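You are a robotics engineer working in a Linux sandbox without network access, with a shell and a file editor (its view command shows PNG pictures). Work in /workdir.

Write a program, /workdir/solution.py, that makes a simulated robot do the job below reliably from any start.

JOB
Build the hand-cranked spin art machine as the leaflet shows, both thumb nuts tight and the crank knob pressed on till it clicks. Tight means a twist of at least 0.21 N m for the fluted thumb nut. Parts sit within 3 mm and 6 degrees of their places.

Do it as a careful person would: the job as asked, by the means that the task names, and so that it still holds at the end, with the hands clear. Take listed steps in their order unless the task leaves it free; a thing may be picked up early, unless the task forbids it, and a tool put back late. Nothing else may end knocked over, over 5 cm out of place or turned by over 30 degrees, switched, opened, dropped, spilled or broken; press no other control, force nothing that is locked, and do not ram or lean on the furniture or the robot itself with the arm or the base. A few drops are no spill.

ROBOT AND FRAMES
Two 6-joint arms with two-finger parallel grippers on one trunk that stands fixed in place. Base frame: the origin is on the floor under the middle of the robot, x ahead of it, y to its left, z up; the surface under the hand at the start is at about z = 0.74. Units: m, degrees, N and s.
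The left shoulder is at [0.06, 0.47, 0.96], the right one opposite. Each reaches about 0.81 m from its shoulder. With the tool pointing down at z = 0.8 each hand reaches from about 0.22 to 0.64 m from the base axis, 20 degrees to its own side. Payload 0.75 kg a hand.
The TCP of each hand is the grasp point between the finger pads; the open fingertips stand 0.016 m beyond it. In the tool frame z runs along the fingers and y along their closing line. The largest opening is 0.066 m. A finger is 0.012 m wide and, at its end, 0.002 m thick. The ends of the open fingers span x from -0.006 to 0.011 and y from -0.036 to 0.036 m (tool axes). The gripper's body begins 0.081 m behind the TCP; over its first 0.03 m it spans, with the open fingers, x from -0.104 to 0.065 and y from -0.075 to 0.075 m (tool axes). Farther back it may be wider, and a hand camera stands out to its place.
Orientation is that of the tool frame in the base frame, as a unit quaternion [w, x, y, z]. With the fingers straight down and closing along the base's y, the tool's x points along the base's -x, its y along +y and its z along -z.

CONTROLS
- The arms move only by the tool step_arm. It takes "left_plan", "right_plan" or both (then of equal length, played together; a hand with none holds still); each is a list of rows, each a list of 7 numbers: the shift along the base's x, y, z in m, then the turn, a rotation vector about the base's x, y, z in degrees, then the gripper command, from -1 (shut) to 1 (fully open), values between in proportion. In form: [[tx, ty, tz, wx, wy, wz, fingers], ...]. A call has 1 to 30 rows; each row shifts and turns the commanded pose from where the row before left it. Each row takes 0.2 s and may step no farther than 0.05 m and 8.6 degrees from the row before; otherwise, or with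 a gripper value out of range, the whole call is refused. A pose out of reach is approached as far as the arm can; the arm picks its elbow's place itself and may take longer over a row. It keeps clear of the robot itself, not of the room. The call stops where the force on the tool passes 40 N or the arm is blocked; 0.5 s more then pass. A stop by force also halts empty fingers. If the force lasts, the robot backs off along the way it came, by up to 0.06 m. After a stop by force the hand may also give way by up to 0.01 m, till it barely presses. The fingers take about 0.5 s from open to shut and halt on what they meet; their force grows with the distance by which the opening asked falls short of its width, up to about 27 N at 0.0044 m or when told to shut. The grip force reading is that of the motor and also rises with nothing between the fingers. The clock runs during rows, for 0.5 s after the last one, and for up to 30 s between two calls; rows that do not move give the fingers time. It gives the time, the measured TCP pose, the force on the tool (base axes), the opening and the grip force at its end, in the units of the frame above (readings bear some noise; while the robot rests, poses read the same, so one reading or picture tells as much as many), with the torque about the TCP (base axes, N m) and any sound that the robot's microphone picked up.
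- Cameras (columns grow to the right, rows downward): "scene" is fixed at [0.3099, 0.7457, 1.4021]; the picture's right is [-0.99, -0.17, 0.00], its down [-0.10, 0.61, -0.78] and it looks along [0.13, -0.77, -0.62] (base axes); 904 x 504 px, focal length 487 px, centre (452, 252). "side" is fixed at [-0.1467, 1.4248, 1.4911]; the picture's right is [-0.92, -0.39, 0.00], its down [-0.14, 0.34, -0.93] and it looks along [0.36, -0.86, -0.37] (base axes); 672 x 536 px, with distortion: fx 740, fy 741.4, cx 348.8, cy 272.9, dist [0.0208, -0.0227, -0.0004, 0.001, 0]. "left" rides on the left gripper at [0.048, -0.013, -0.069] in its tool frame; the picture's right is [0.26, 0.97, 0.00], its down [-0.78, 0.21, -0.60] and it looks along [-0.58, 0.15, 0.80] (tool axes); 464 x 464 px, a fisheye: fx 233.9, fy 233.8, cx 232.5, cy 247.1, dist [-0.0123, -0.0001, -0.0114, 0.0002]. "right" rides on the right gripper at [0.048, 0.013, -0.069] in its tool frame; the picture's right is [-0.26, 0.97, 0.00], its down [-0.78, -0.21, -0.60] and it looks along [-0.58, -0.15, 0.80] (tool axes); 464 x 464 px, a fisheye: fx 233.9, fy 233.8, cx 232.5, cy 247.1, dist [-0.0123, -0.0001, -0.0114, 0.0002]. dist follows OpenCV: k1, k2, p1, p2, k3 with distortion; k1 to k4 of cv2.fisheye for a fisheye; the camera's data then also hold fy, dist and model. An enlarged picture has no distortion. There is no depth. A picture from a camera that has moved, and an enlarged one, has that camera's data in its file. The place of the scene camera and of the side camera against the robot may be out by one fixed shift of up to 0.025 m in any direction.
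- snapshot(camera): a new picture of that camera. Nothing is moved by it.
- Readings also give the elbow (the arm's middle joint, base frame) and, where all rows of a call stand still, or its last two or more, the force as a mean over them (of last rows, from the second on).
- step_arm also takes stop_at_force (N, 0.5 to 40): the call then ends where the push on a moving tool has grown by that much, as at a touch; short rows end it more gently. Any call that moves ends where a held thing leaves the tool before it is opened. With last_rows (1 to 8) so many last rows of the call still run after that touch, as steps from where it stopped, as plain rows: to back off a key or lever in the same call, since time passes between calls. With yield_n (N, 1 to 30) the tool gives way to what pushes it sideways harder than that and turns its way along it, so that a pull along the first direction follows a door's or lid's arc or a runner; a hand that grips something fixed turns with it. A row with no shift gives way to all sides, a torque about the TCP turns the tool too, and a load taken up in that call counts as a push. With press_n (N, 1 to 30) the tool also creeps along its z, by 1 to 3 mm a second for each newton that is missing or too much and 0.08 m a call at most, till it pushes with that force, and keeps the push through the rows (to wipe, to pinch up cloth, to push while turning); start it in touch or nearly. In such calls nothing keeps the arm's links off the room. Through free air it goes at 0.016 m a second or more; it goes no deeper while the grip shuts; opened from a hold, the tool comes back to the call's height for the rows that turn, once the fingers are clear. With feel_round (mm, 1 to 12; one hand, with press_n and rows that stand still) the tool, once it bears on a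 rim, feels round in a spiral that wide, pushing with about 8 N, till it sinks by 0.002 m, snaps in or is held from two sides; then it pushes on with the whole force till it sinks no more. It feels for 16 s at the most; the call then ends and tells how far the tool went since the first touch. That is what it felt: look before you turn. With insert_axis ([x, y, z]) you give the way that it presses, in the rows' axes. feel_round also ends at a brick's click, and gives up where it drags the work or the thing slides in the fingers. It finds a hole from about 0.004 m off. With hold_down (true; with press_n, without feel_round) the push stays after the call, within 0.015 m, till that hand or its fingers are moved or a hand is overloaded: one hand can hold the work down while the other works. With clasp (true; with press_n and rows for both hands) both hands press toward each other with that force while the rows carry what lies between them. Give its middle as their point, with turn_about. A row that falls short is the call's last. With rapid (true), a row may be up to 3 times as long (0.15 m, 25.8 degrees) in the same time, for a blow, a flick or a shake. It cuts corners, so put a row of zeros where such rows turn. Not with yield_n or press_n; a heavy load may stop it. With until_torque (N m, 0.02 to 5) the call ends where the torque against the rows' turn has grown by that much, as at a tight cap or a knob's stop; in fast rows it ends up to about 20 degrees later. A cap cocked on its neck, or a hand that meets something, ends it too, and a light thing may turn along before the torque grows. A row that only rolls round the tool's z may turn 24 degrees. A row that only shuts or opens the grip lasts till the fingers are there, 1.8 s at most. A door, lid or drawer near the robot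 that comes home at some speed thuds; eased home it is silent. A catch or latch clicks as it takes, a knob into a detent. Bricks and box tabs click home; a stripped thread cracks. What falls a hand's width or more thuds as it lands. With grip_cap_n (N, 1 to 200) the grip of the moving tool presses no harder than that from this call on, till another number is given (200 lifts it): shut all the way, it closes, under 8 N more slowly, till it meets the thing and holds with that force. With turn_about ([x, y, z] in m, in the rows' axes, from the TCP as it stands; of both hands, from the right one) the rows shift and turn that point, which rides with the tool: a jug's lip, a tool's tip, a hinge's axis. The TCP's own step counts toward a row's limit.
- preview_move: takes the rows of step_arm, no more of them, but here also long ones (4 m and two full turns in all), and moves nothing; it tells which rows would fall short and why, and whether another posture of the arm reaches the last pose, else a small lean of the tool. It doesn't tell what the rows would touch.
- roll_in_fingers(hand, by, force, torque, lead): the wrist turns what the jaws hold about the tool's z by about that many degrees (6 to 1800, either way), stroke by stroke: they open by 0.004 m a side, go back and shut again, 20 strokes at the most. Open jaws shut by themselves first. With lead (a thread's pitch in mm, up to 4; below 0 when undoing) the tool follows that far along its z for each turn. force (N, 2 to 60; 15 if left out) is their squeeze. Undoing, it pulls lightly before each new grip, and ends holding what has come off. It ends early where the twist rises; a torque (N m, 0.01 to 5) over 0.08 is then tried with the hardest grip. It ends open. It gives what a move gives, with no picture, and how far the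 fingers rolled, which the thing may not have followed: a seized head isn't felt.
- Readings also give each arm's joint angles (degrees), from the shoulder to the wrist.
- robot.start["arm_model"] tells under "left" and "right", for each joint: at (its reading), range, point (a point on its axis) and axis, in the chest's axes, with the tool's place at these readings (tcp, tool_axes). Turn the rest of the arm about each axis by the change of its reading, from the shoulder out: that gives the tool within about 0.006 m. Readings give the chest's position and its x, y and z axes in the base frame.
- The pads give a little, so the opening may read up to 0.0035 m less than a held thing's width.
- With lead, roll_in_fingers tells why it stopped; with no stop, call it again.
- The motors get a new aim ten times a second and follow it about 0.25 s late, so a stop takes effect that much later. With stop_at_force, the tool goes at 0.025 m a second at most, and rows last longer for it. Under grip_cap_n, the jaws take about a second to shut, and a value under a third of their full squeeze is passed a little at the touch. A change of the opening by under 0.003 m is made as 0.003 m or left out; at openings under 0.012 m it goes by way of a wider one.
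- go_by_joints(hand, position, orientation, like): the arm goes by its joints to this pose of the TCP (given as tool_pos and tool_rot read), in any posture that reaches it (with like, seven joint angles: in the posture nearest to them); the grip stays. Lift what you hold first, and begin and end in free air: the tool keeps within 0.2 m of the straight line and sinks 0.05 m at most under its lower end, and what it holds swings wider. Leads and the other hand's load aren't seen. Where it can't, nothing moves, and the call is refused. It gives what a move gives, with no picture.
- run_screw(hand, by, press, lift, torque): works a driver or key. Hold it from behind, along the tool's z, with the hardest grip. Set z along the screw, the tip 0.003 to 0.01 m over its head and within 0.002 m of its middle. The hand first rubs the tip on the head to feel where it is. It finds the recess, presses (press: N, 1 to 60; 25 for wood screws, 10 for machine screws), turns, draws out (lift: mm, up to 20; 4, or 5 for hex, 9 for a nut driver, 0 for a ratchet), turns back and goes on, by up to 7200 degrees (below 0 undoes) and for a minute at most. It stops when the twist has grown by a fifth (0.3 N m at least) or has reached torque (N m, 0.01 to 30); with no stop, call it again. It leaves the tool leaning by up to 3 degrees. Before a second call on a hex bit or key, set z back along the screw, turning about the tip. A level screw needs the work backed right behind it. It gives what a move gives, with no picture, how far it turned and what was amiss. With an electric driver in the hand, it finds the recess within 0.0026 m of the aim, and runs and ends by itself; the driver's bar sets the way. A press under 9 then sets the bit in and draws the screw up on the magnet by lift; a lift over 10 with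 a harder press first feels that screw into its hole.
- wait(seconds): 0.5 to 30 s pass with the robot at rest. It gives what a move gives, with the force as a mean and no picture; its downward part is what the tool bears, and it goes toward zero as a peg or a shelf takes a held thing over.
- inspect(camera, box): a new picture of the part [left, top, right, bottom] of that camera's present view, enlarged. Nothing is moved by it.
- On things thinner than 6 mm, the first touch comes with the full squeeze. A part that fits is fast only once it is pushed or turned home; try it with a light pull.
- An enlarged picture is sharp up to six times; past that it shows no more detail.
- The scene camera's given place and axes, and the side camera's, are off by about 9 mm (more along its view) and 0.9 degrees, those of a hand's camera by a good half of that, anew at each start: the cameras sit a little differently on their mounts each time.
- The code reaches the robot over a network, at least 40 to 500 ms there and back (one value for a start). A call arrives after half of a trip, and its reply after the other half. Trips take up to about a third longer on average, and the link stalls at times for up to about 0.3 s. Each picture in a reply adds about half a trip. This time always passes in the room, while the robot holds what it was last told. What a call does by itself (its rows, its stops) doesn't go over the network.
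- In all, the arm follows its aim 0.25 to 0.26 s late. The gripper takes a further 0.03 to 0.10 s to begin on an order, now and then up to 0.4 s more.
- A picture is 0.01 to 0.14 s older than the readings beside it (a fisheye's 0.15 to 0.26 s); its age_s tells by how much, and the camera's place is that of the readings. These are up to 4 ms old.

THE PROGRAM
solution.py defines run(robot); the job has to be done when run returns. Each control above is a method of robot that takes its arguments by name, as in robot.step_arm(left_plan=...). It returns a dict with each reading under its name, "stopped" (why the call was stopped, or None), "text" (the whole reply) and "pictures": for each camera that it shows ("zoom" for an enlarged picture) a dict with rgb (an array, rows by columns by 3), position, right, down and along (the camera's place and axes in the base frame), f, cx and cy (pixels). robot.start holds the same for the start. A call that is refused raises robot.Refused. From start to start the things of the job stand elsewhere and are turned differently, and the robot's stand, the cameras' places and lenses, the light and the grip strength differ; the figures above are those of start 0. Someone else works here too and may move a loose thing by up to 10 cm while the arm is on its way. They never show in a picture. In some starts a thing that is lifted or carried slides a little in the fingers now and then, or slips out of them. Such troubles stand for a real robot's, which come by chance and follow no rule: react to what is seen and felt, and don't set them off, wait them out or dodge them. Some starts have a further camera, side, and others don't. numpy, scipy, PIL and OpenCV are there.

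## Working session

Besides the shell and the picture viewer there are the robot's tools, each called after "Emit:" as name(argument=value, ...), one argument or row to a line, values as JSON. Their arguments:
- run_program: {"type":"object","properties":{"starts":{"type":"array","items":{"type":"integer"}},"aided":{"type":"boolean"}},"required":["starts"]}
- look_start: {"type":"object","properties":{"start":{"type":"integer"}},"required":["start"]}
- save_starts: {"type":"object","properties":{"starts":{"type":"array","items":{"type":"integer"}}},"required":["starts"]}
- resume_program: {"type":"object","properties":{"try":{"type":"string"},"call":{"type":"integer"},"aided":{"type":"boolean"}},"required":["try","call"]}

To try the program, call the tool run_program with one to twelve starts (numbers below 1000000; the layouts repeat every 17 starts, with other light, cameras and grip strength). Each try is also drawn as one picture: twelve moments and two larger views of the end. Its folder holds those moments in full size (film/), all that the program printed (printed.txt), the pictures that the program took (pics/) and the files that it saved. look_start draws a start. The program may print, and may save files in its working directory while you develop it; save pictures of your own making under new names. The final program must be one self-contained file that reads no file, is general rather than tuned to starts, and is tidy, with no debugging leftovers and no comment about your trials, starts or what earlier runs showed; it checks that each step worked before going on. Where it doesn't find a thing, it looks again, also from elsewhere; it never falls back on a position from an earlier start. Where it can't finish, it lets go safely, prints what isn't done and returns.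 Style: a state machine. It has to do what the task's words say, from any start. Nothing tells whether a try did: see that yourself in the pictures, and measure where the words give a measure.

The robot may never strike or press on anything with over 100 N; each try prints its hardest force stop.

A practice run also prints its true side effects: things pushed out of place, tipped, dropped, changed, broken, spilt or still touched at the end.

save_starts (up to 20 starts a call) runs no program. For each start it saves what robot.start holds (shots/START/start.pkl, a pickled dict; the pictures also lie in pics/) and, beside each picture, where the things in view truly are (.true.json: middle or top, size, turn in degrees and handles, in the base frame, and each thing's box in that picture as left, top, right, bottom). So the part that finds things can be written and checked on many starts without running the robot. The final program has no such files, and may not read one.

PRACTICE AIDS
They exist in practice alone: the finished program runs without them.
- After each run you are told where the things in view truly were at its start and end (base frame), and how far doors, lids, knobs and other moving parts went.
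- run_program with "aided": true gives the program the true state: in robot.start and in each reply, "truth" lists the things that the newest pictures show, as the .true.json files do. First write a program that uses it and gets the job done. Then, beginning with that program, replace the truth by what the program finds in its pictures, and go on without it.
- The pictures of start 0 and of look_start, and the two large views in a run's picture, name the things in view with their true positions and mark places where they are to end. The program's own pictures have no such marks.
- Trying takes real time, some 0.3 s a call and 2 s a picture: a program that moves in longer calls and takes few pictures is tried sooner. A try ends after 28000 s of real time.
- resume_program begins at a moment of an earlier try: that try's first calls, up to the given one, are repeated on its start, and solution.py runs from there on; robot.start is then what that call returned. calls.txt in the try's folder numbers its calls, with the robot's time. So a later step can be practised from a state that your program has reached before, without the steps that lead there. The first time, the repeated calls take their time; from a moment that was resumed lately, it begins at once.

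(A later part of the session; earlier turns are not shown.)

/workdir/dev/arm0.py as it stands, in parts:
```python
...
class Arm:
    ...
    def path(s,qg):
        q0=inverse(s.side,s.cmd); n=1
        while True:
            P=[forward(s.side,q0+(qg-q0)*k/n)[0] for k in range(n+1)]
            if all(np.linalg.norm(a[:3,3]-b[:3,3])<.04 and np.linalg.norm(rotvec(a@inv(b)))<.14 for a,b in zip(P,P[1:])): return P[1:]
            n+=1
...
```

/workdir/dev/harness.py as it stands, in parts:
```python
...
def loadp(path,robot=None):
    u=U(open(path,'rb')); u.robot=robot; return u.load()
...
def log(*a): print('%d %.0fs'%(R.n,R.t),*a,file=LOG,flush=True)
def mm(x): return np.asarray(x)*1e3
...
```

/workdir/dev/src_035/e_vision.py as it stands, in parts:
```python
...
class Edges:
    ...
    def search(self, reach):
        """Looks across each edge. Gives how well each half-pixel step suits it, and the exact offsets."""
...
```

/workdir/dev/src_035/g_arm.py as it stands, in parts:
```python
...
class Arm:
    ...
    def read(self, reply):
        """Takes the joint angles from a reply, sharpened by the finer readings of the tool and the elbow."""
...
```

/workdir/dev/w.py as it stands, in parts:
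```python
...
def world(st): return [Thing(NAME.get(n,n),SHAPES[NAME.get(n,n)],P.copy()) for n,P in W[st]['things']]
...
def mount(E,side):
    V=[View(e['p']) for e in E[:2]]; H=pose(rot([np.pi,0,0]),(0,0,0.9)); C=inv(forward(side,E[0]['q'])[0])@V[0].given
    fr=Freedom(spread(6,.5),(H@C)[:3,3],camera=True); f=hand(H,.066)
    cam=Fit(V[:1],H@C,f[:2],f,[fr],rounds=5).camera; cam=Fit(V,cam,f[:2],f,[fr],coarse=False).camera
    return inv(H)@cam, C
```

View /workdir/dev/m.png

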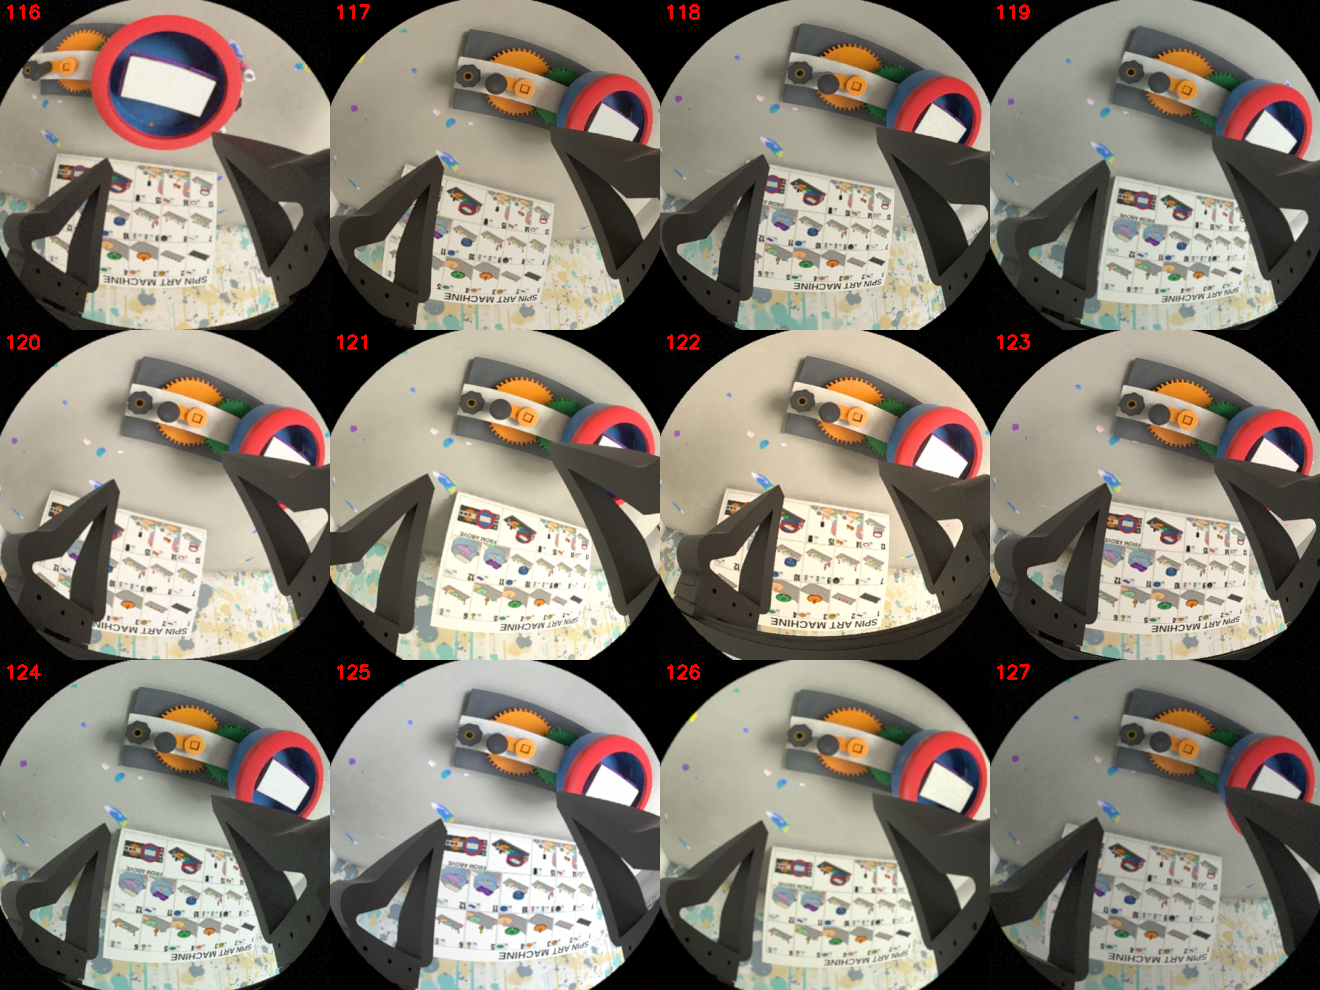

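```bash
cd /workdir && W=230 python3 dev/lg.py 035_start121 0 300 | head -150
```

```text
0 CALIBRATE 0 bush
1 aim right
3 aim left
7 mount True
8 obs l d [-0.8 7.1 -2.9 3.1 -0.2 0.3] base:82
12 obs l d [-1.5 -1.6 0.8 -0.2 0.1 1. ] base:85
16 obs l d [-0.2 -0.1 0.8 -0.1 -0.3 0.2] base:81
21 mount True
22 obs r d [1.6 9.6 -9.6 2.3 0.1 0.6] base:84
26 obs r d [-0.8 1.1 0.3 -0.1 0 0.4] base:92
30 obs r d [0.4 -0.9 1.7 -0.1 -0.9 -1. ] base:92
30 SURVEY 0 bush
33 obs r d [0.2 -0.5 -0.1 0.1 0.1 0.6] base:85
33 leaflet [219.2 52.1]
37 obs r d [-0.3 -1.2 -1. 0.2 -0.1 0 ] teal bottle:98 canvas:98 pink bottle:81 ~crank gear:56 pillar:95 nut:97 bush:90 bush:88 nut:86 knob:76
37 found [('teal bottle', 98, (251, -482, 784), 0), ('canvas', 98, (247, -397, 748), 0), ('pink bottle', 81, (270, -122, 784), 0), ('crank gear', 56, (515, -322, 767), 0), ('pillar', 95, (276, -52, 760), 0), ('nut', 97, (311, -610
40 obs r d [0.2 0.1 -0.1 0 0 0 ] crank gear:79
41 obs r d [0.1 -0.2 -0.1 0 0. 0 ] bridge:96 double gear:89
41 found [('bridge', 96, (539, -31, 750), 0), ('double gear', 89, (503, -476, 756), 0)] missing ['bush', 'pillar', 'spindle gear', 'bowl', 'cradle', 'ring', 'crank arm']
44 obs r d [-0.6 -1. -0.6 -0.1 0 0.2] crank gear:71 double gear:94
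45 obs r d [0 -0.1 -0.2 0 0 0 ] spindle gear:82
45 found [('spindle gear', 82, (380, -567, 775), 0)] missing ['bush', 'pillar', 'bowl', 'cradle', 'ring', 'crank arm']
48 obs r d [-0.4 -5.2 -0.5 -1.4 0.1 0.1] base:100
48 obs r d [0.5 3. -0.9 0.2 0.1 -0.1] teal bottle:95 canvas:100 ~crank gear:49 nut:100 ~double gear:53 ~spindle gear:23
50 found [] missing ['bush', 'pillar', 'bowl', 'cradle', 'ring', 'crank arm']
54 obs l d [-0.2 -0.1 0.1 0 0 -0.1] base:81
54 obs l d [0.9 -0.4 0.9 0 0.3 0.1] pink bottle:86 pillar:76 bush:100 bush:100 ~knob:36 bridge:93
57 obs l d [0.1 -0.6 0.7 0.2 0.1 0 ] bowl:73 crank arm:78 pillar:80 bush:79
57 found [('bowl', 73, (297, 331, 766), 0), ('crank arm', 78, (443, 204, 754), 0), ('pillar', 80, (273, 196, 761), 0), ('bush', 79, (205, 183, 744), 0)] missing ['cradle', 'ring']
60 obs l d [-0.3 -1.7 -0.5 0 -0.1 -1. ] base:74
60 obs l d [0.5 1.6 0.3 0 0.1 0.5] bridge:99 crank arm:69
60 obs l d [-0.3 -0.3 0.2 0.1 -0.1 0 ] ring:81
60 found [('ring', 81, (570, 394, 748), 0)] missing ['cradle']
63 obs l d [0.1 0.2 0.6 0 -0.1 -0.1] crank arm:84 ring:89
63 found [] missing ['cradle']
66 obs l d [-0.8 0.6 -0.9 0.2 0 0.2] base:88
66 obs l d [-0.4 0.2 0.2 0 0.1 0 ] bowl:75 crank arm:86 pillar:88 bush:100 ring:88
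66 found [] missing ['cradle']
70 obs r d [-2.2 0.8 0.2 0.2 0.1 0.1] base:93
70 obs r d [-0.1 -0.6 -0.1 0.3 0.2 -0.1] teal bottle:99 canvas:98 pink bottle:90 crank gear:91 nut:97 ~bridge:100
70 obs r d [0. 0 0. 0 0 -0.] cradle:95
70 found [('cradle', 95, (388, -325, 752), 0)] missing []
70 CHOOSE 0 bush
70 plan 2.3 right bush [231.4 79.8] lean 4 seat cpu 1.7
70 APPROACH 0 bush
74 obs r d [-3.2 -1.5 1.8 0.3 0.1 0 ] bush:88 bush:100 knob:100 pillar:90 bush:85
75 obs r d [-0.1 0 -0.7 0 0 0 ] bush:86
75 plan 2.0 right bush [232. 80.5] lean 4 seat cpu 1.7
75 TAKE 0 bush
76 home 1.9 in 1 [-0.9 0.3 2.7 0.8 -0.5 -0.2]
80 obs r d [0.2 0 -0.6 0 0. 0 ] bush:88
83 home 0.9 in 2 [-0.1 -0.8 -0.5 -0.3 0.3 -0.1]
85 SETBACK the fingers missed the bush
85 RECOVER 0 bush
87 CHOOSE 0 bush
87 plan 3.6 right bush [232. 80.5] lean 20 seat cpu 1.8
87 APPROACH 0 bush
90 obs r d [-0.8 1.4 1.8 0.2 0.2 0 ] bush:93 knob:100 bowl:99 pillar:76 ~bush:0
91 obs r d [0 0 -0.1 0 0. 0 ] bush:91
91 plan 3.4 right bush [232.5 80. ] lean 20 seat cpu 1.8
91 TAKE 0 bush
95 obs r d [0.1 -0.1 -0.3 0 0. 0 ] bush:95
97 home 1.0 in 1 [0.4 -0.2 -1.7 -0.4 0.1 0 ]
99 SETBACK the fingers missed the bush
99 RECOVER 0 bush
101 CHOOSE 0 bush
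101 plan 3.7 right bush [232.5 80. ] lean 20 seat cpu 1.7
101 APPROACH 0 bush
104 obs r d [0.4 0.3 -0.5 0.4 0.2 0 ] base:89
104 obs r d [-0.1 0.6 1.5 0.2 0.1 -0.1] ~pink bottle:0 ~pillar:0 bush:100 ~bush:0 ~nut:0 ~knob:100 ~bridge:100 pillar:87 bush:89
105 obs r d [-0.1 0.1 -0.5 0 -0.1 0 ] bush:89
105 plan 3.3 right bush [232.1 83.1] lean 20 seat cpu 1.0
105 TAKE 0 bush
109 obs r d [0.1 0 -0.2 0 0 0 ] bush:91
111 home 0.3 in 1 [-0.2 -0.1 0 0.1 0.3 -0.2]
113 SETBACK the fingers missed the bush
113 RECOVER 0 bush
115 CHOOSE 0 bush
115 plan 3.6 right bush [210.3 -63.2] lean 8 seat cpu 1.7
115 APPROACH 0 bush
119 obs r d [-0.7 -1. 0.3 -0.1 -0.1 0 ] pink bottle:97 pillar:87 bush:93 bush:86 knob:100 bush:100
120 obs r d [-0.1 0 -0.5 0.1 0 0 ] bush:84
120 plan 3.2 right bush [210.7 -63.3] lean 8 seat cpu 2.2
120 TAKE 0 bush
124 obs r d [0 0.2 -0.5 0 0. 0 ] bush:90
127 SETBACK the fingers missed the bush
127 RECOVER 0 bush
129 CHOOSE 0 bush
129 plan 4.6 left bush [232. 82.7] lean 31 seat cpu 2.8
129 APPROACH 0 bush
133 obs l d [0.1 -1.9 0 0. 0 0 ] pink bottle:97 pillar:86 bush:96 bush:100 ~nut:97 knob:96 bush:91
134 obs l d [-0.1 0 -0.2 0 0 0. ] bush:90
134 plan 4.2 left bush [232.5 83.2] lean 31 seat cpu 2.8
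134 TAKE 0 bush
138 obs l d [0. -0.4 -0.6 0 0 0 ] bush:91
145 hold True 93 moved(tool) [-0.3 0.1 -0.8 0 0.3 -0.1] open 18.7
145 CARRY 0 bush
146 INSERT 0 bush
149 hold True 90 moved(tool) [0.1 0 -0.2 -0.1 0.1 0.1] open 18.7
149 obs l d [1.5 0 -0.1 -0.2 0 0.1] base:89
150 sink to 37.0 [0.5 -0.4 37.1 0 -0.1 0 ]
161 feed to 27.0 True (0.4 -0.3|35.1)(0.1 -0.1|34.0)(-0.2 -0.4|32.7)(-0.3 -0.5|32.8)(-0.2 -0.2|32.7)(-0.2 -0.3|32.6)(-0.0 -0.3|32.6)(0.5 -1.2|31.9)(-0.1 -0.9|31.5)(-0.1 -0.2|28.2)(-0.1 -0.1|27.1) [1. 0 -0.1] F [-11.3 20.8 3.7]
167 feed to 1.0 False (0.1 -0.6|26.5)(0.1 -0.9|26.0)(-0.1 -0.9|25.9)(-0.0 -0.9|25.8)(-0.1 -0.8|25.7)(-0.0 -0.8|25.5) [0.8 0.1 0 ] F [-12.4 22.2 8.5]
168 sink to 28.5 [0 -0.5 24.5 -0.1 0.1 -0.2]
171 hold True 89 moved(tool) [1.3 -0.1 -1.4 0 8.8 0 ] open 18.4
172 sink to 28.5 [-0.9 0.5 21.3 0.6 0.3 -0.3]
175 home 2.9 in 3 [-0.8 1.3 -4.7 1. 0.3 -0.2]
175 EASE 0.0
182 feed to 1.0 True (-0.3 0.5|21.4)(-0.3 0.4|19.7)(-0.4 0.4|18.6)(-0.4 1.2|13.1)(-0.3 0.7|9.9)(-0.6 1.2|4.4)(-0.5 0.5|0.9) [-0.7 0 0.1] F [-7. 10.8 5.6]
182 RELEASE 0 bush
184 CHECK 0 bush
187 obs l d [0.1 -0.2 -0.1 -0.1 0.1 0 ] base:89
187 alone bush 84 [-0.3 0.1 -0.2 -0.3 -0.1 0 ]
187 CHOOSE 1 bush
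187 plan 3.0 right bush [210.5 -62.8] lean 8 seat cpu 0.4
187 APPROACH 1 bush
191 obs r d [-0.2 -0.3 0.4 -0.1 0 0 ] pink bottle:97 pillar:81 bush:80 knob:91 bush:100
192 obs r d [0 0 -0.3 0 0 0 ] bush:83
192 plan 2.6 right bush [210.9 -62.9] lean 8 seat cpu 0.5
192 TAKE 1 bush
196 obs r d [0.1 0.1 -0.4 0 0. 0 ] bush:90
199 SETBACK the fingers missed the bush
199 RECOVER 1 bush
201 CHOOSE 1 bush
201 plan 3.6 left bush [205.6 182.6] lean 14 seat cpu 1.2
201 APPROACH 1 bush
205 obs l d [-0.1 0.7 -0.1 0.1 0 0. ] bush:100 knob:99 pillar:96 ~bush:1
205 doubted bush [205.5 182.7]
207 obs l d [0 -0.1 -0.3 0 0 0 ] bush:85
207 found [('bush', 85, (214, 128, 744), 0)] missing []
207 CHOOSE 1 bush
207 plan 2.9 left bush [214.3 128.3] lean 20 seat cpu 1.2
207 APPROACH 1 bush
210 obs l d [0.1 -0.2 0.4 0 0.1 -0.1] bush:100 knob:96 pillar:81 bush:94
211 obs l d [0 0 -0.1 0 0 0 ] bush:84
211 plan 2.9 left bush [214.4 128.5] lean 20 seat cpu 1.2
211 TAKE 1 bush
215 obs l d [-0.1 -0.1 -0.3 0 0 0 ] bush:90
217 home 0.6 in 1 [-0.1 0.6 0 0.2 0.1 -0.1]
223 hold True 93 moved(tool) [0.2 0 0.1 0.1 0.1 -0.1] open 18.4
223 CARRY 1 bush
224 INSERT 1 bush
227 hold True 89 moved(tool) [0 -0.1 0 0.1 -0.3 -0.1] open 18.4
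227 obs l d [0.2 0 -0.4 -0.1 0 0 ] base:94
228 sink to 41.0 [-0.3 0.4 41.4 0.1 0 0.1]
229 sink to 37.0 [-0.4 -0.5 37.6 -0.1 0 -0.1]
234 feed to 27.0 True (-0.2 -0.0|36.8)(-0.6 0.6|33.2)(-0.7 0.6|30.6)(-0.1 0.5|28.5)(-0.1 0.1|26.6) [0.2 0.1 0.1] F [-1.9 2.1 4.7]
242 feed to 1.0 True (-0.6 -0.0|22.7)(-0.0 0.2|18.3)(-0.1 0.0|14.2)(0.1 0.2|9.4)(-0.4 -0.1|4.9)(0.0 -0.1|2.8)(-0.1 -0.2|2.1)(0.1 -0.1|0.7) [0.6 -0.2 0 ] F [1.6 -3. 3.2]
242 RELEASE 1 bush
244 CHECK 1 bushException ignored on flushing sys.stdout:
BrokenPipeError: [Errno 32] Broken pipe
```

```bash
cd /workdir && cat src/g_arm.py src/f_belief.py
```

```text
from f_belief import *


# ---------------------------------------------------------------- one arm: its calibration, its moves and its camera

OPEN, TIP, PAD = 0.066, 0.016, np.array([0.0007, 0.0, 0.012])


class Setback(Exception):
    """A step did not work out."""


class Stopped(Setback):
    """The robot cut a move short."""


class Arm:
    """Works in true hand poses. Its error is made of joint offsets, the stand's twist, the hand's twist and a drift."""

    OFFSETS, STAND, WRIST, DRIFT = slice(0, 6), slice(6, 12), slice(12, 18), slice(18, 24)
    SPREAD = np.r_[1.2, 0.8, 1.0, 3.5, 2.5, 3.5, np.diag(spread([1.5, 1.5, 3], 0.15)), np.diag(spread(1, 0.3)),
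                   np.diag(spread(0.7, 0.15))]
    FINGER_FRAME = shift(0.0027, 0, -0.0015)
    DEAD_BAND = np.array([0.12, 0.8, 0.36, 0.08, 0.2, 0.17])
    JITTER = np.array([0.04, 0.06, 0.1, 0.05, 0.08, 0.06])

    def __init__(self, robot, side, belief):
        self.robot, self.side, self.belief = robot, side, belief
        self.error = np.zeros(len(self.SPREAD))
        belief.reset(self, np.diag(self.SPREAD))
        self.lead = np.outer([-1, 1], self.DEAD_BAND)
        self.way = np.zeros(6)
        self.asked, self.held, self.grasp = OPEN, None, None
        self.parked, self.clicked, self.astray = False, False, True
        self.read(robot.start)
        self.aim = forward(side, self.q - self.sag(self.q))[0]
        self.looked_at = self.q
        self.view, self.white = View(robot.start["pictures"][side]), None
        self.mount = inv(forward(side, self.q)[0]) @ self.view.given

    # -- calibration

    def correct(self, change):
        self.error += change

    def frames(self):
        stand = twisted(shift(*shoulder(self.side)), self.error[self.STAND]) @ shift(*-shoulder(self.side))
        return stand, twisted(self.FINGER_FRAME, self.error[self.WRIST] + self.error[self.DRIFT])

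    def hand_at(self, q):
        stand, wrist = self.frames()
        return stand @ forward(self.side, q + self.error[self.OFFSETS])[0] @ wrist

    def joints_for(self, hands):
        stand, wrist = self.frames()
        return inverse(self.side, inv(stand) @ hands @ inv(wrist)) - self.error[self.OFFSETS]

    def reach(self, hands):
        """From the shoulder to the wrist."""
        stand, wrist = self.frames()
        return (inv(stand) @ hands @ inv(wrist) @ shift(z=-HAND))[..., :3, 3] - shoulder(self.side)

    @property
    def hand(self):
        return self.hand_at(self.q)

    @property
    def camera(self):
        return self.hand @ self.mount

    def sensitivity(self, point):
        """The twist about a point that rides on the hand, for each part of the error."""
        hand, points, axes = forward(self.side, self.q + self.error[self.OFFSETS])

        def turns(about, pivots):
            return np.vstack([np.cross(about, point - pivots).T, about.T])

        def frame(about, pivot):
            return np.hstack([np.vstack([about.T, np.zeros((3, 3))]), turns(about, pivot)])
        wrist = frame(hand[:3, :3].T, hand[:3, 3])
        return np.hstack([np.radians(turns(axes, points)), frame(np.eye(3), shoulder(self.side)), wrist, wrist])

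    def calibrate_mount(self):
        """Finds the camera's true place on the hand from the open fingers. Tells whether that worked."""
        self.white = None
        views = [self.picture(), self.picture([132, 110, 332, 310])]
        hand = pose(tool_rotation(0), (0, 0, 1))
        things, camera = hand_things(hand, OPEN), hand @ self.mount
        for used, mm, degrees in ((views[:1], 6, 0.5), (views, 1.5, 0.3)):
            fit = Fit(used, camera, things[:2], things, np.vstack([spread(mm, degrees), np.zeros((12, 6))]), rounds=5)
            camera = fit.camera
        if fit.overall > 0.6:
            self.mount = inv(hand) @ camera
        return fit.overall > 0.6

    # -- readings and pictures

    def read(self, reply):
        """Takes the joint angles from a reply, sharpened by the finer readings of the tool and the elbow."""
        side = self.side
        q = np.delete(reply[side + "_joint angles"], 2).astype(float)
        tool, points, axes = forward(side, q)
        elbow = np.radians(np.cross(axes, points[2] - points).T) * [1, 1, 0, 0, 0, 0]
        off = difference(pose(quat_matrix(reply[side + "_tool_rot"]), reply[side + "_tool_pos"]), tool)
        weight = 1 / np.repeat([0.035, 0.035, 1e-4, 7e-4, 3e-4], 3)
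        self.q = q + np.linalg.lstsq(np.vstack([np.eye(6), jacobian(side, q), elbow]) * weight[:, None],
                                     np.r_[np.zeros(6), off, reply[side + "_elbow"] - points[2]] * weight, rcond=None)[0]
        self.opening, self.force, self.moment = (np.array(reply[f"{side}_{name}"]) for name in ("opening", "force", "moment"))
        self.clicked |= any(word in reply["text"].partition("heard")[2] for word in ("click", "snap"))
        self.reply = reply

    def rest(self, seconds=0.5):
        self.read(self.robot.wait(seconds=seconds))

    def picture(self, box=None):
        travel = np.linalg.norm(self.q - self.looked_at)
        kept = np.ones(len(self.error))
        kept[self.DRIFT] = np.exp(-travel / 30)
        self.belief.fade(self, kept, np.diag(self.SPREAD * np.sqrt(1 - kept ** 2)))
        self.error, self.looked_at = self.error * kept, self.q
        if box is None:
            self.view = View(self.robot.snapshot(camera=self.side)["pictures"][self.side], self.white)
            self.white = self.view.white
            return self.view
        return View(self.robot.inspect(camera=self.side, box=[int(x) for x in box])["pictures"]["zoom"], self.white)

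    def pixels(self, points):
        return self.view.project(apply(inv(self.camera), np.atleast_2d(points)))

    def close_up(self, points, margin=10):
        """An enlarged picture of the part of the view that shows these points."""
        pixels = np.clip(self.pixels(points), 0, self.view.size)
        half = np.clip(np.ptp(pixels, axis=0).max() / 2 + margin, 40, 120)
        middle = np.clip((pixels.min(0) + pixels.max(0)) / 2, half, self.view.size - half)
        return self.picture([*middle - half, *middle + half])

    def own_things(self):
        """What of the hand and its load may hide things."""
        hand = self.hand
        if self.held:
            self.held.pose = hand @ inv(self.grasp)
        return hand_things(hand, self.opening + 0.001 * bool(self.held)) + [self.held] * bool(self.held)

    # -- moves

    @staticmethod
    def sag(q):
        upper, fore = np.sin(np.radians(q[1] + 11)), np.sin(np.radians(q[1] + q[2]))
        return np.array([0, 0.8 * upper + 0.53 * fore, 0.45 * fore, 0, 0, 0])

    def take_aim(self):
        """Once track of the commanded pose is lost, sets it outright to where the hand is."""
        if self.astray:
            self.lead, self.way = np.outer([-1, 1], self.DEAD_BAND), np.zeros(6)
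            aim = self.command(np.maximum(self.q, (-180, -180, 30, -180, -180, -180)))
            self.read(self.robot.go_by_joints(hand=self.side, position=aim[:3, 3].tolist(),
                                              orientation=matrix_quat(aim[:3, :3]).tolist(),
                                              like=np.insert(self.q, 2, 0).tolist()))
            self.aim, self.astray = aim, False

    def send(self, aims, **options):
        """Commands these poses in turn, one a row."""
        rows = []
        for aim in aims:
            step = difference(aim, self.aim)
            parts = int(max(np.linalg.norm(step[:3]) / 0.049, np.linalg.norm(step[3:]) / np.radians(8.5))) + 1
            rows += [np.r_[step[:3], np.degrees(step[3:])] / parts] * parts
            self.aim = aim
        if not self.play(rows, **options):
            raise Stopped("the arm does not get there")

    def play(self, rows, **options):
        """Plays shifts and turns with the opening that is asked. Tells whether no row fell short."""
        rows = np.c_[rows, np.full(len(rows), 2 * self.asked / OPEN - 1)]
        for first in range(0, len(rows), 30):
            reply = self.robot.step_arm(**{self.side + "_plan": rows[first:first + 30].tolist()}, **options)
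            self.read(reply)
            if reply["stopped"] or "out of reach" in reply["text"]:
                self.aim, self.way, self.astray = forward(self.side, self.q)[0], np.zeros(6), True
                if reply["stopped"]:
                    raise Stopped(reply["stopped"])
                return False
        return True

    def command(self, q):
        """The pose to ask for so that the joints come to rest at these angles."""
        lead = self.lead.mean(0) + self.way * (self.lead[1] - self.lead[0]) / 2
        return forward(self.side, q - self.sag(q) + lead)[0]

    def follow(self, path, free=True, **options):
        """Goes through joint angles, leading each joint by its dead band. Moves in free air teach it the bands."""
        aims, last = [], self.q
        for q in path:
            moving = np.abs(q - last) > 0.02
            self.way = np.where(moving, np.sign(q - last), self.way * 0.5)
            aims.append(self.command(q))
            last = np.where(moving, q, last)
        # The robot leaves out very small turns; a slight roll and its undoing make it take the last pose in full.
        roll = pose(rot_z(0.6 * SIDES[self.side] * (1 if self.way[5] > 0 else -1)))
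        self.send(aims[:-1] + [aims[-1] @ roll, aims[-1]], **options)
        if free and np.linalg.norm(self.reach(self.hand)) < 0.592:
            miss = np.clip(self.q - path[-1], -1, 1) * (np.abs(self.way) > 0.9)
            self.lead -= miss * np.where(np.outer([-1, 1], self.way) > 0, 0.5, 0.3)
            middle, band = self.lead.mean(0), (self.lead[1] - self.lead[0]) / 2
            self.lead = middle + np.outer([-1, 1], np.clip(band, 0.5 * self.DEAD_BAND, 1.6 * self.DEAD_BAND))
            self.astray |= np.abs(middle).max() > 1.2

    def glide(self, hands, pace=0.035, **options):
        """Goes through hand poses that lie close together, at about this pace a row, easing in and out."""
        steps = np.array([difference(b, a) for a, b in zip(hands, hands[1:])])
        effort = np.maximum(np.linalg.norm(steps[:, :3], axis=1) / pace, np.linalg.norm(steps[:, 3:], axis=1) / 0.125)
        done = np.r_[0, np.cumsum(effort + 1e-6)]
        count = int(np.ceil(done[-1] + min(done[-1], 1.5)))
        speed = np.minimum(np.minimum(np.arange(count) + 1.5, count - np.arange(count)), 2.5)
        joints = np.clip(self.joints_for(np.array(hands)), *JOINT_ENDS)
        stops = np.cumsum(speed) / speed.sum() * done[-1]
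        self.follow(np.array([np.interp(stops, done, joints[:, j]) for j in range(6)]).T, **options)

    def line(self, goal, pace=0.02, **options):
        self.glide(straight(self.hand, goal), pace, **options)

    def miss(self, goal, point):
        """The twist that takes a point of the hand to where the goal puts it."""
        return difference(goal @ shift(*point), self.hand @ shift(*point))

    def nudge(self, goal, point, lever=0.06, **options):
        """One small move toward the goal. Only joints that help are moved, and they are spared a change of direction."""
        weight = np.array([1, 1, 0.5, lever, lever, lever])
        off = self.miss(goal, point) * weight
        J = self.sensitivity(apply(self.hand, point))[:, self.OFFSETS] * weight[:, None]
        offers = []
        for used in (np.arange(1, 64)[:, None] >> np.arange(6)) & 1 > 0:
            change = np.zeros(6)
            change[used] = np.linalg.solve(J[:, used].T @ J[:, used] + 5e-8 * np.eye(used.sum()), J[:, used].T @ off)
            jitter = used * np.where(change * self.way > 0, self.JITTER, self.JITTER + 0.15 * self.DEAD_BAND)
            offers.append((np.sum((off - J @ change) ** 2) + np.sum((J * jitter) ** 2) + 5e-8 * change @ change, change))
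        self.follow([self.q + min(offers, key=lambda offer: offer[0])[1]], **options)

    def home_in(self, goal, point, within=0.0005, lever=0.06, tries=6, **options):
        """Nudges the hand till a point of it is where the goal puts it. Gives what is left."""
        for attempt in range(tries + 1):
            off = np.linalg.norm(self.miss(goal, point) * [1, 1, 0.5, lever, lever, lever])
            if off < within or attempt == tries:
                return off
            self.nudge(goal, point, lever, **options)

    @property
    def rolled(self):
        """How far the hand is turned about its own axis."""
        return -SIDES[self.side] * self.q[5]

    @property
    def twist(self):
        """The torque that the hand exerts about its own axis."""
        return -self.moment @ self.hand[:3, 2]

    def roll(self, degrees, pace, **options):
        """Turns the hand about its own axis, which takes the last joint alone."""
        count = int(abs(degrees) / pace) + 1
        self.aim = self.aim @ pose(rot_z(degrees))
        self.play([np.r_[0, 0, 0, self.aim[:3, 2] * degrees / count]] * count, **options)

    def grip(self, opening):
        self.asked = float(np.clip(opening, 0, OPEN))
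        self.play(np.zeros((1, 6)))


def straight(start, goal):
    step = difference(goal, start)
    count = int(max(np.linalg.norm(step[:3]) / 0.01, np.linalg.norm(step[3:]) / 0.06)) + 1
    return [twisted(start, step * k / count) for k in range(count + 1)]
from e_vision import *


# ---------------------------------------------------------------- one filter over the arms' errors and the things' poses

GOOD_FIT = 0.58


def lever(offset):
    """Takes a twist about one point to the twist about a point at this offset."""
    link = np.eye(6)
    link[:3, 3:] = np.cross(np.eye(3), offset).T
    return link


class Belief:
    """A Kalman filter. Each owner keeps its own estimate and takes corrections; the covariance is kept here."""

    def __init__(self):
        self.covariance, self.slots = np.zeros((0, 0)), {}

    def reset(self, owner, root):
        """Forgets all about an owner's error but its spread."""
        if owner not in self.slots:
            self.slots[owner] = slice(len(self.covariance), len(self.covariance) + len(root))
            self.covariance = np.pad(self.covariance, (0, len(root)))
        self.fade(owner, np.zeros(len(root)), root)

    def fade(self, owner, kept, root):
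        slot = self.slots[owner]
        self.covariance[slot] *= kept[:, None]
        self.covariance[:, slot] *= kept
        self.loosen(owner, root)

    def loosen(self, owner, root):
        slot = self.slots[owner]
        self.covariance[slot, slot] += root @ root.T

    def tie(self, thing, parent, root):
        """The thing now sits on the parent, with some play."""
        self.reset(thing, 0 * root)
        link, own, other = lever(thing.pose[:3, 3] - parent.pose[:3, 3]), self.slots[thing], self.slots[parent]
        self.covariance[own] = link @ self.covariance[other]
        self.covariance[:, own] = self.covariance[:, other] @ link.T
        self.loosen(thing, root)

    def predict(self, arm, subjects):
        """How the camera and the subjects move with the errors, and the root of their covariance."""
        eye = arm.camera[:3, 3]
        gain = np.zeros((6 * len(subjects) + 6, len(self.covariance)))
        gain[:6, self.slots[arm]] = arm.sensitivity(eye)
        noise = [np.diag(spread(0.15, 0.05))]
        for k, thing in enumerate(subjects):
            gain[6 * k + 6:6 * k + 12, self.slots[thing]] = np.eye(6)
            blur = 0.002 * np.linalg.norm(thing.middle - eye)
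            noise.append(np.repeat([blur, blur / thing.shape.radius], 3))
        return gain, np.linalg.cholesky(gain @ self.covariance @ gain.T + np.diag(np.concatenate(noise) ** 2))

    @staticmethod
    def best_fit(arm, views, subjects, things, root):
        before, fits = [thing.pose for thing in subjects], []
        for start in np.vstack([np.zeros(root.shape[1]), np.random.default_rng(0).normal(0, 0.7, (4, root.shape[1]))]):
            fits.append(Fit(views, arm.camera, subjects, things, root, 6, start, arm.own_things()))
            for thing, at in zip(subjects, before):
                thing.pose = at
            if fits[-1].overall > 0.82 or fits[0].sway < 5:
                break
        return max(fits, key=lambda fit: fit.overall)

    def observe(self, arm, views, subjects, things, repeats=2):
        """Fits the subjects in an arm's views and learns from those that fit well. Gives these."""
        camera = arm.camera
        gain, root = self.predict(arm, subjects)
        fit = self.best_fit(arm, views, subjects, things, root)
        if repeats and subjects[0].kind == "base" and fit.overall < 0.88:
            freer = np.hstack([root, np.eye(len(root), 6) @ spread(3, 0.8)])
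            if self.best_fit(arm, views, subjects, things, freer).overall > max(fit.overall + 0.05, GOOD_FIT):
                self.loosen(arm, np.diag(0.4 * arm.SPREAD))
                return self.observe(arm, views, subjects, things, repeats - 1)
        for thing, support in zip(subjects, fit.support):
            thing.score = support
        good = [thing for thing, count in zip(subjects, fit.count)
                if thing.score > GOOD_FIT + 0.12 * (fit.sway > 12) and count >= 12]
        if len(good) < len(subjects):
            return self.observe(arm, views, good, things, repeats) if good else []
        link = np.linalg.solve(root, gain @ self.covariance).T
        for owner, slot in self.slots.items():
            owner.correct(link[slot] @ fit.value)
        if repeats and np.linalg.norm(difference(fit.camera, camera)[3:]) > np.radians(1.2):
            return self.observe(arm, views, subjects, things, repeats - 1)
        self.covariance -= link @ (np.eye(len(root)) - fit.covariance) @ link.T
        self.covariance = (self.covariance + self.covariance.T) / 2
        return subjects
```

```bash
cd /workdir/runs/035_start121 && ls | head -20 && sed -n '82,88p' calls.txt | cut -c1-420; echo; grep -n "^8[3-7] " texts.txt | cut -c1-400; grep -n "hold" log.txt | head -40 | cut -c1-120; ls pics | sed -n '1,70p' | tr '\n' ' '
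```

```text
calls.txt
ck
film
film.png
fits.pkl
log.txt
pics
printed.txt
solution.py
texts.txt
82 123.5 s step_arm
83 124.5 s step_arm
84 125.8 s step_arm
85 126.8 s step_arm
86 128.3 s step_arm
87 130.3 s step_arm
88 134.5 s step_arm

45:83 step_arm {} right joints allow a turn about the tool's z of: [280.0, -60.0] []
46:84 step_arm {} right joints allow a turn about the tool's z of: [280.0, -60.0] []
47:85 step_arm {} right joints allow a turn about the tool's z of: [280.0, -60.0] []
48:86 step_arm {} right joints allow a turn about the tool's z of: [280.0, -60.0] []
49:87 step_arm {} right joints allow a turn about the tool's z of: [280.0, -60.0] []
96:145 230s   hold True 93 moved(tool) [-0.3  0.1 -0.8  0.   0.3 -0.1] open 18.7
99:149 236s   hold True 90 moved(tool) [ 0.1 -0.  -0.2 -0.1  0.1  0.1] open 18.7
105:171 259s   hold True 89 moved(tool) [ 1.3 -0.1 -1.4  0.   8.8  0. ] open 18.4
140:223 338s   hold True 93 moved(tool) [ 0.2  0.   0.1  0.1  0.1 -0.1] open 18.4
143:227 345s   hold True 89 moved(tool) [-0.  -0.1 -0.   0.1 -0.3 -0.1] open 18.4
162:263 386s   hold True 88 moved(tool) [-0.6  0.  -0.9  0.  -0.1 -0. ] open 18.7
165:267 394s   hold True 87 moved(tool) [ 0.4 -0.1  0.5 -0.  -0.2  0. ] open 18.4
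174:285 413s   hold True 87 moved(tool) [ 0.6  0.  -0.2 -0.1  5.5  0.1] open 18.4
194:352 489s   hold True 87 moved(tool) [-1.3 -1.8 -1.3  0.5 -0.3  0. ] open 21.2
197:356 495s   hold True 87 moved(tool) [ 0.  -0.1  0.5  0.   0.2 -3.1] open 20.9
217:391 534s   hold True 89 moved(tool) [ 0.  -2.  -0.8  0.6  0.   0. ] open 20.2
220:395 541s   hold True 83 moved(tool) [ 0.   0.  -0.1 -0.1  0.1  0. ] open 20.2
228:427 575s   hold True 80 moved(tool) [ 0.2 -0.1 -0.1  0.1  0.4 -0. ] open 20.2
247:455 608s   hold True 83 moved(tool) [ 0.3 -1.6 -0.6  0.   0.   0.6] open 20.5
250:459 615s   hold True 84 moved(tool) [ 0.  -0.1 -0.1  0.  -0.   0.1] open 20.5
258:484 642s   hold True 81 moved(tool) [ 0.1 -0.1 -0.   0.3  0.2  0.5] open 20.5
276:510 673s   hold True 84 moved(tool) [ 0.5 -1.4  0.7 -0.6  0.3 -0.2] open 16.6
279:514 678s   hold True 85 moved(tool) [ 0.  -0.1  0.1  0.1  0.   0. ] open 16.6
299:566 738s   hold True 94 moved(tool) [ 0.3  0.1 -0.6 -0.  -0.  -0. ] open 16.6
302:570 742s   hold True 95 moved(tool) [ 0.1 -0.  -0.2 -0.   0.  -0. ] open 16.6
332:623 811s   hold True 89 moved(tool) [ 0.4 -0.1  0.4  0.2 -0.2 -0.1] open 27.4
335:627 815s   hold True 71 moved(tool) [ 0.1 -0.   0.2  0.   0.1  0.1] open 27.4
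339:641 830s   hold True 72 moved(tool) [ 0.2 -0.   0.3 -0.1  0.3  0.1] open 27.4
347:659 850s   hold True 72 moved(tool) [ 2.2 -0.   3.  -0.   4.1  0.1] open 27.4
365:688 888s   hold True 92 moved(tool) [ 1.7 -1.8 -0.2  0.4  2.  -1.6] open 29.2
368:692 894s   hold True 93 moved(tool) [-0.  -0.1  0.1  0.2 -0.1  0.1] open 29.2
415:782 1030s   hold True 90 moved(tool) [ 0.7 -2.3 -0.9  0.2  0.7 -0.9] open 28.4
418:786 1035s   hold True 96 moved(tool) [-0.  -0.  -0.   0.  -0.1  0. ] open 28.4
435:815 1078s   hold True 91 moved(tool) [-1.4 -0.4  0.3  0.8  1.1 -2.9] open 28.8
438:819 1085s   hold True 94 moved(tool) [ 0.1 -0.  -0.  -0.   0.2 -0.2] open 28.8
492:923 1251s   hold True 68 moved(tool) [ 0.1 -1.6  1.2 -1.5  0.  -0.8] open 35.3
495:927 1261s   hold True 98 moved(tool) [-0.2  0.  -0.3  0.  -0.  -0.5] open 35.3
510:951 1290s   hold True 60 moved(tool) [ 0.  -0.  -1.8 -1.3  0.   0. ] open 17.3
513:955 1298s   hold True 78 moved(tool) [ 0.  -0.1  0.1  0.  -0.   0. ] open 17.3
531:982 1336s   hold True 68 moved(tool) [-0.3 -0.1 -0.5  0.2  0.2 -0. ] open 17.6
534:986 1342s   hold True 79 moved(tool) [ 0.3 -0.1  0.5 -0.1 -0.1  0. ] open 17.6
553:1017 1378s   hold True 80 moved(tool) [ 0.7 -0.2  0.3  0.1 -0.1 -0.1] open 17.6
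556:1021 1384s   hold True 80 moved(tool) [ 0.1 -0.   0.   0.   0.  -0. ] open 17.6
577:1060 1436s   hold True 83 moved(tool) [ 0.2  0.1  0.5 -0.1  0.2 -0. ] open 34.6
580:1064 1442s   hold True 79 moved(tool) [ 0.  0. -0.  0. -0. -0.] open 34.6
000_left.json 000_left.png 000_right.json 000_right.png 000_scene.json 000_scene.png 000_side.json 000_side.png 007_left.json 007_left.png 008_zoom.json 008_zoom.png 009_left.json 009_left.png 013_left.json 013_left.png 014_zoom.json 014_zoom.png 018_left.json 018_left.png 019_zoom.json 019_zoom.png 024_right.json 024_right.png 026_zoom.json 026_zoom.png 027_right.json 027_right.png 031_right.json 031_right.png 032_zoom.json 032_zoom.png 036_right.json 036_right.png 037_zoom.json 037_zoom.png 040_right.json 040_right.png 041_zoom.json 041_zoom.png 043_zoom.json 043_zoom.png 044_zoom.json 044_zoom.png 045_zoom.json 045_zoom.png 049_right.json 049_right.png 050_zoom.json 050_zoom.png 054_right.json 054_right.png 055_zoom.json 055_zoom.png 059_right.json 059_right.png 060_zoom.json 060_zoom.png 061_zoom.json 061_zoom.png 066_left.json 066_left.png 067_zoom.json 067_zoom.png 069_zoom.json 069_zoom.png 070_zoom.json 070_zoom.png 074_left.json 074_left.png 
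```

```bash
cd /workdir && cat dev/mf.py; grep -n "plan\|hold\|TAKE" runs/035_start121/log.txt | awk '/plan/{p=$0} /TAKE/{t=1} /hold/&&t{print substr(p,1,90), "|", $4,$5,$6,$7,$8,$9,$10,$11,$12,$13,$14,$15,$16; t=0}' | cut -c1-200
```

```text
"""mf.py start:n[:tag[:view]] ... (RUN env = run number) -> dev/m.png"""
from fv import *
ims=[]
for a in sys.argv[1:]:
    s,n,tag,vi=(a.split(':')+['',''])[:4]; run='%s_start%s'%(os.environ.get('RUN','029'),s); F=pickle.load(open('/workdir/runs/%s/fits.pkl'%run,'rb'))
    f=min([f for f in F if f['tag'].startswith(tag)][::-1],key=lambda f:abs(f['n']-int(n))); subs=mk(f['sub']); th=subs+mk(f['things'])
    if not tag or tag=='disc': subs=[t for t in th if t.kind in KIT]
    V=pic(run,*f['views'][min(int(vi or 0),len(f['views'])-1)]); im=overlay(V,f['camera'],subs,th,scale=float(os.environ.get('S',1))*464/V.rgb.shape[0],gamma=float(os.environ.get("G",.6)),spacing=7); ims.append(cv2.putText(im,a,(4,16),0,.55,(255,0,0),1))
sheet(ims,int(os.environ.get('C',3)))
93:134 217s   plan 4.2 left bush [232.5  83.2] lean 31 seat cpu 2.8 | True 93 moved(tool) [-0.3 0.1 -0.8 0. 0.3 -0.1] open 18.7  
136:211 325s   plan 2.9 left bush [214.4 128.5] lean 20 seat cpu 1.2 | True 93 moved(tool) [ 0.2 0. 0.1 0.1 0.1 -0.1] open 18.4 
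158:251 374s   plan 2.6 left bush [210.7 -63.3] lean 8 seat cpu 0.2 | True 88 moved(tool) [-0.6 0. -0.9 0. -0.1 -0. ] open 18.7 
190:340 476s   plan 0.0 right crank gear [ 513.6 -323.4] lean 0 seat cpu 0.2 | True 87 moved(tool) [-1.3 -1.8 -1.3 0.5 -0.3 0. ] open 21.2 
213:379 522s   plan 0.0 right double gear [ 506.  -474.9] lean 0 seat cpu 0.2 | True 89 moved(tool) [ 0. -2. -0.8 0.6 0. 0. ] open 20.2
243:443 595s   plan 0.1 right spindle gear [ 380.7 -569.3] lean 4 seat cpu 0.3 | True 83 moved(tool) [ 0.3 -1.6 -0.6 0. 0. 0.6] open 20.5 
273:499 660s   plan 1.9 right pillar [276.5 -51.7] lean 8 seat cpu 1.1 | True 84 moved(tool) [ 0.5 -1.4 0.7 -0.6 0.3 -0.2] open 16.6 
296:555 726s   plan 1.7 left pillar [273.8 195.4] lean 14 seat cpu 0.2 | True 94 moved(tool) [ 0.3 0.1 -0.6 -0. -0. -0. ] open 16.6
328:611 794s   plan 4.1 left bridge [540.3 -31.9] lean 20 seat cpu 4.2 | True 89 moved(tool) [ 0.4 -0.1 0.4 0.2 -0.2 -0.1] open 27.4 
361:676 874s   plan 0.0 right nut [ 312.9 -605.7] lean 0 seat cpu 0.5 | True 92 moved(tool) [ 1.7 -1.8 -0.2 0.4 2. -1.6] open 29.2 
411:770 1016s   plan 5.2 right nut [ 218.2 -230.4] lean 20 spot [242.2 -19.2] tilt 0 cpu 0 | True 90 moved(tool) [ 0.7 -2.3 -0.9 0.2 0.7 -0.9] open 28.4 
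430:802 1063s   plan 1.1 left nut [241.6 -19.7] lean 0 seat cpu 0.2 | True 91 moved(tool) [-1.4 -0.4 0.3 0.8 1.1 -2.9] open 28.8  
486:909 1234s   plan 5.6 right knob [204.4  44.8] lean 23 spot [ 541.9 -349.4] tilt 87 cpu | True 68 moved(tool) [ 0.1 -1.6 1.2 -1.5 0. -0.8] open 35.3 
507:940 1278s   plan 2.0 right teal bottle [ 252.8 -479.9] lean 0 spot [241.9  40.7] tilt  | True 60 moved(tool) [ 0. -0. -1.8 -1.3 0. 0. ] open 17.3
527:970 1323s   plan 0.0 left teal bottle [242.   38.8] lean 0 seat cpu 0.5 | True 68 moved(tool) [-0.3 -0.1 -0.5 0.2 0.2 -0. ] open 17.6 
550:1006 1367s   plan 0.4 left pink bottle [ 270.5 -122.4] lean 14 seat cpu 0.3 | True 80 moved(tool) [ 0.7 -0.2 0.3 0.1 -0.1 -0.1] open 17.6 
573:1048 1423s   plan 0.6 left bowl [298.3 330.9] lean 0 seat cpu 0.2 | True 83 moved(tool) [ 0.2 0.1 0.5 -0.1 0.2 -0. ] open 34.6
601:1088 1478s   plan 1.6 right cradle [ 388.  -323.9] lean 4 seat cpu 0.1 | True 97 moved(tool) [-0.6 -1.8 -0.8 0.3 -0.2 -0.3] open 56.9  
623:1129 1528s   plan 0.4 right canvas [ 248.5 -395.9] lean 8 seat cpu 0.1 | True 95 moved(tool) [-0.6 -1.8 -0.7 -0.4 0. 0.1] open 49.0  
647:1169 1581s   plan 0.1 left ring [568.4 394.8] lean 4 seat cpu 0.2 | True 87 moved(tool) [-1.5 0. -1.7 0.6 -0.1 -0.8] open 18.0  
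674:1209 1640s   plan 6.3 left crank arm [452.6 217. ] lean 4 spot [241.7 -79.6] tilt 0 cp | True 77 moved(tool) [ 0.3 0.1 -0.4 -0.1 0.4 1.1] open 26.3 
693:1243 1697s   plan 3.4 right crank arm [241.3 -80.3] lean 4 seat cpu 1.2 | True 84 moved(tool) [ 2.9 -1.6 -0.4 -0.3 0.7 2.8] open 25.2 
716:1279 1744s   plan 4.1 right knob [ 545.  -348.3] lean 32 seat cpu 2.7 | True 78 moved(tool) [-0.5 -2.1 -0.5 0.4 -2.1 -1.9] open 19.8  
```

```bash
cd /workdir/dev && cat fv.py | head -30; cat > q19.py <<'EOF'
from harness import *
import harness,glob
harness.log=lambda *a:None; harness.snap=lambda *a:None
for d in sorted(glob.glob('/workdir/runs/03[45]_start*')):
    ck=sorted(glob.glob(d+'/ck/*.pkl'),key=lambda p:int(os.path.basename(p)[:-4]))
    B,_=loadp(ck[1]); out=[]
    L=open(d+'/log.txt').read().split('\n'); ys={'left':[],'right':[]}; side=None; t=0
    for l in L:
        if ' plan ' in l: side=l.split()[4]
        if 'TAKE' in l: t=1
        if ' hold ' in l and t:
            t=0; ys[side].append([float(x) for x in re.search(r'\[(.*)\]',l).group(1).split()])
    for s,a in B.world.arms.items():
        out.append('%s mount %s med %s'%(s[0],np.round(mm(a.mount[:3,3]),1),np.round(np.median(ys[s],0)[:3],1)))
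    print(d[-8:],*out)
EOF
python3 q19.py
```

```text
"""fv.py RUN n[:tag][:view index] ... -> dev/m.png"""
from harness import *
from viz import overlay,sheet
import glob
def pic(run,n,meta,white):
    r='/workdir/runs/'+run
    calls=[int(l.split()[0]) for l in open(r+'/calls.txt') if 'snapshot' in l or 'inspect' in l]
    fs=sorted(glob.glob(r+'/pics/*.png'),key=lambda f:int(os.path.basename(f).split('_')[0]))
    return View(dict(meta,rgb=cv2.imread(fs[calls.index(n)-len(calls)])[...,::-1]),white)
def mk(l): return [Thing(k,p,REG[s]) for k,p,s in l]
if __name__=='__main__':
    run=sys.argv[1]; F=pickle.load(open('/workdir/runs/%s/fits.pkl'%run.split(',')[0],'rb')); ims=[]; sc=float(os.environ.get('S',1))
    for a in sys.argv[2:]:
        n,tag,vi=(a.split(':')+['',''])[:3]
        fs=[f for f in F if f['n']==int(n) and f['tag'].startswith(tag)]; f=fs[-1]; subs=mk(f['sub']); th=subs+mk(f['things'])
        if not tag: subs=[t for t in th if t.kind in KIT or t.kind in('base','finger')]
        for k,v in enumerate(f['views']):
            if vi=='' or int(vi)==k:
                V=pic(run,*v); im=overlay(V,f['camera'],subs,th,scale=sc*464/V.rgb.shape[0],gamma=.6,spacing=6); ims.append(cv2.putText(im,a,(4,16),0,.55,(255,0,0),1))
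    sheet(ims,int(os.environ.get('C',3)))
start104 l mount [ 47.  -10.4 -74.9] med [0.4 3.2 1.6] r mount [ 51.6  16.4 -72.7] med [ 0.   0.  -0.3]
start105 l mount [ 42.2 -12.2 -68.6] med [ 0.6 -0.1 -0.2] r mount [ 42.2   8.4 -72.5] med [-0.1  0.  -0. ]
start106 l mount [ 44.  -17.2 -69.1] med [ 0.4 -0.   0. ] r mount [ 44.3  15.  -59.9] med [-0.2  0.  -0.6]
start107 l mount [ 49.3 -17.9 -78.3] med [ 0.5  0.  -0.2] r mount [ 48.5  16.4 -66.6] med [ 0.2  0.  -0.4]
start108 l mount [ 51.6 -17.7 -68.7] med [ 0.2  0.  -0.2] r mount [ 48.2  13.7 -69.3] med [-0.1  0.  -0.3]
start109 l mount [ 45.4 -12.8 -72.6] med [ 0.1  0.  -0. ] r mount [ 45.3   5.2 -68. ] med [ 0.   0.  -0.1]
start110 l mount [ 53.9 -11.9 -78.8] med [0.  0.  0.2] r mount [ 38.2  17.1 -62.6] med [ 0.2  0.  -0.2]
start111 l mount [ 41.7 -15.6 -62.8] med [ 0.2  0.  -0.5] r mount [ 45.5  10.6 -70.9] med [ 0.1  0.  -0.2]
start112 l mount [ 40.8  -9.1 -62.6] med [-0.1  0.  -0.4] r mount [ 42.6   9.8 -73.7] med [-0.2  0.  -0.1]
start113 l mount [ 50.  -12.1 -66.4] med [0.4 0.  0.1] r mount [ 49.   14.7 -72. ] med [-0.1  0.  -0.3]
start114 l mount [ 47.7 -17.3 -75. ] med [0.1 0.2 0.1] r mount [ 48.3   9.  -74.2] med [-0.   0.  -0.1]
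start115 l mount [ 43.9 -12.8 -65.8] med [0.2 0.  0.2] r mount [ 37.9  11.1 -61.9] med [ 0.4 -3.4  1.3]
start116 l mount [ 40.9  -9.8 -64.3] med [ 0.   0.1 -0.2] r mount [ 46.3  16.  -72.5] med [ 0.   0.  -0.2]
start117 l mount [ 47.7 -17.2 -75.7] med [ 0.2  0.  -0.2] r mount [ 42.   11.1 -67.3] med [ 0.2  0.1 -0.2]
start118 l mount [ 49.  -16.7 -77.5] med [-0.3  0.  -0.3] r mount [ 41.1  14.1 -66.5] med [0.2 0.  0.1]
start119 l mount [ 47.3 -14.8 -72.8] med [-0.6  0.1 -0.6] r mount [ 48.   11.3 -70. ] med [-0.1 -0.1  0.1]
start120 l mount [ 46.3 -21.  -72. ] med [-0.   0.   0.1] r mount [ 41.4   9.2 -72.8] med [ 0.2  0.  -0. ]
start121 l mount [ 52.  -18.2 -78.9] med [ 0.2  0.  -0.4] r mount [ 34.   10.9 -70.3] med [ 0.  -1.8 -0.6]
start122 l mount [ 48.6 -15.3 -75.9] med [ 0.1  0.  -0.4] r mount [ 48.7  11.2 -79.1] med [ 0.   0.  -0.1]
start123 l mount [ 50.7 -15.2 -70.4] med [-0.4  0.1 -0.5] r mount [ 43.8   8.8 -72.4] med [-0.1  0.  -0.6]
start124 l mount [ 47.7 -12.1 -65.6] med [ 0.2  0.  -0.6] r mount [ 46.8  16.7 -69.6] med [ 0.3  0.  -0.2]
start125 l mount [ 51.5 -11.4 -76.1] med [-0.5  0.1 -0.2] r mount [ 43.3  10.  -64.6] med [-0.2  0.  -0.2]
start126 l mount [ 45.3 -12.1 -65.1] med [ 0.  0. -0.] r mount [ 43.9  16.7 -66.5] med [0.1 0.  0.2]
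start127 l mount [ 45.5  -8.1 -70.3] med [ 0.2  0.1 -0.2] r mount [ 37.6   7.9 -56.3] med [-0.1 -0.1 -0.2]
```

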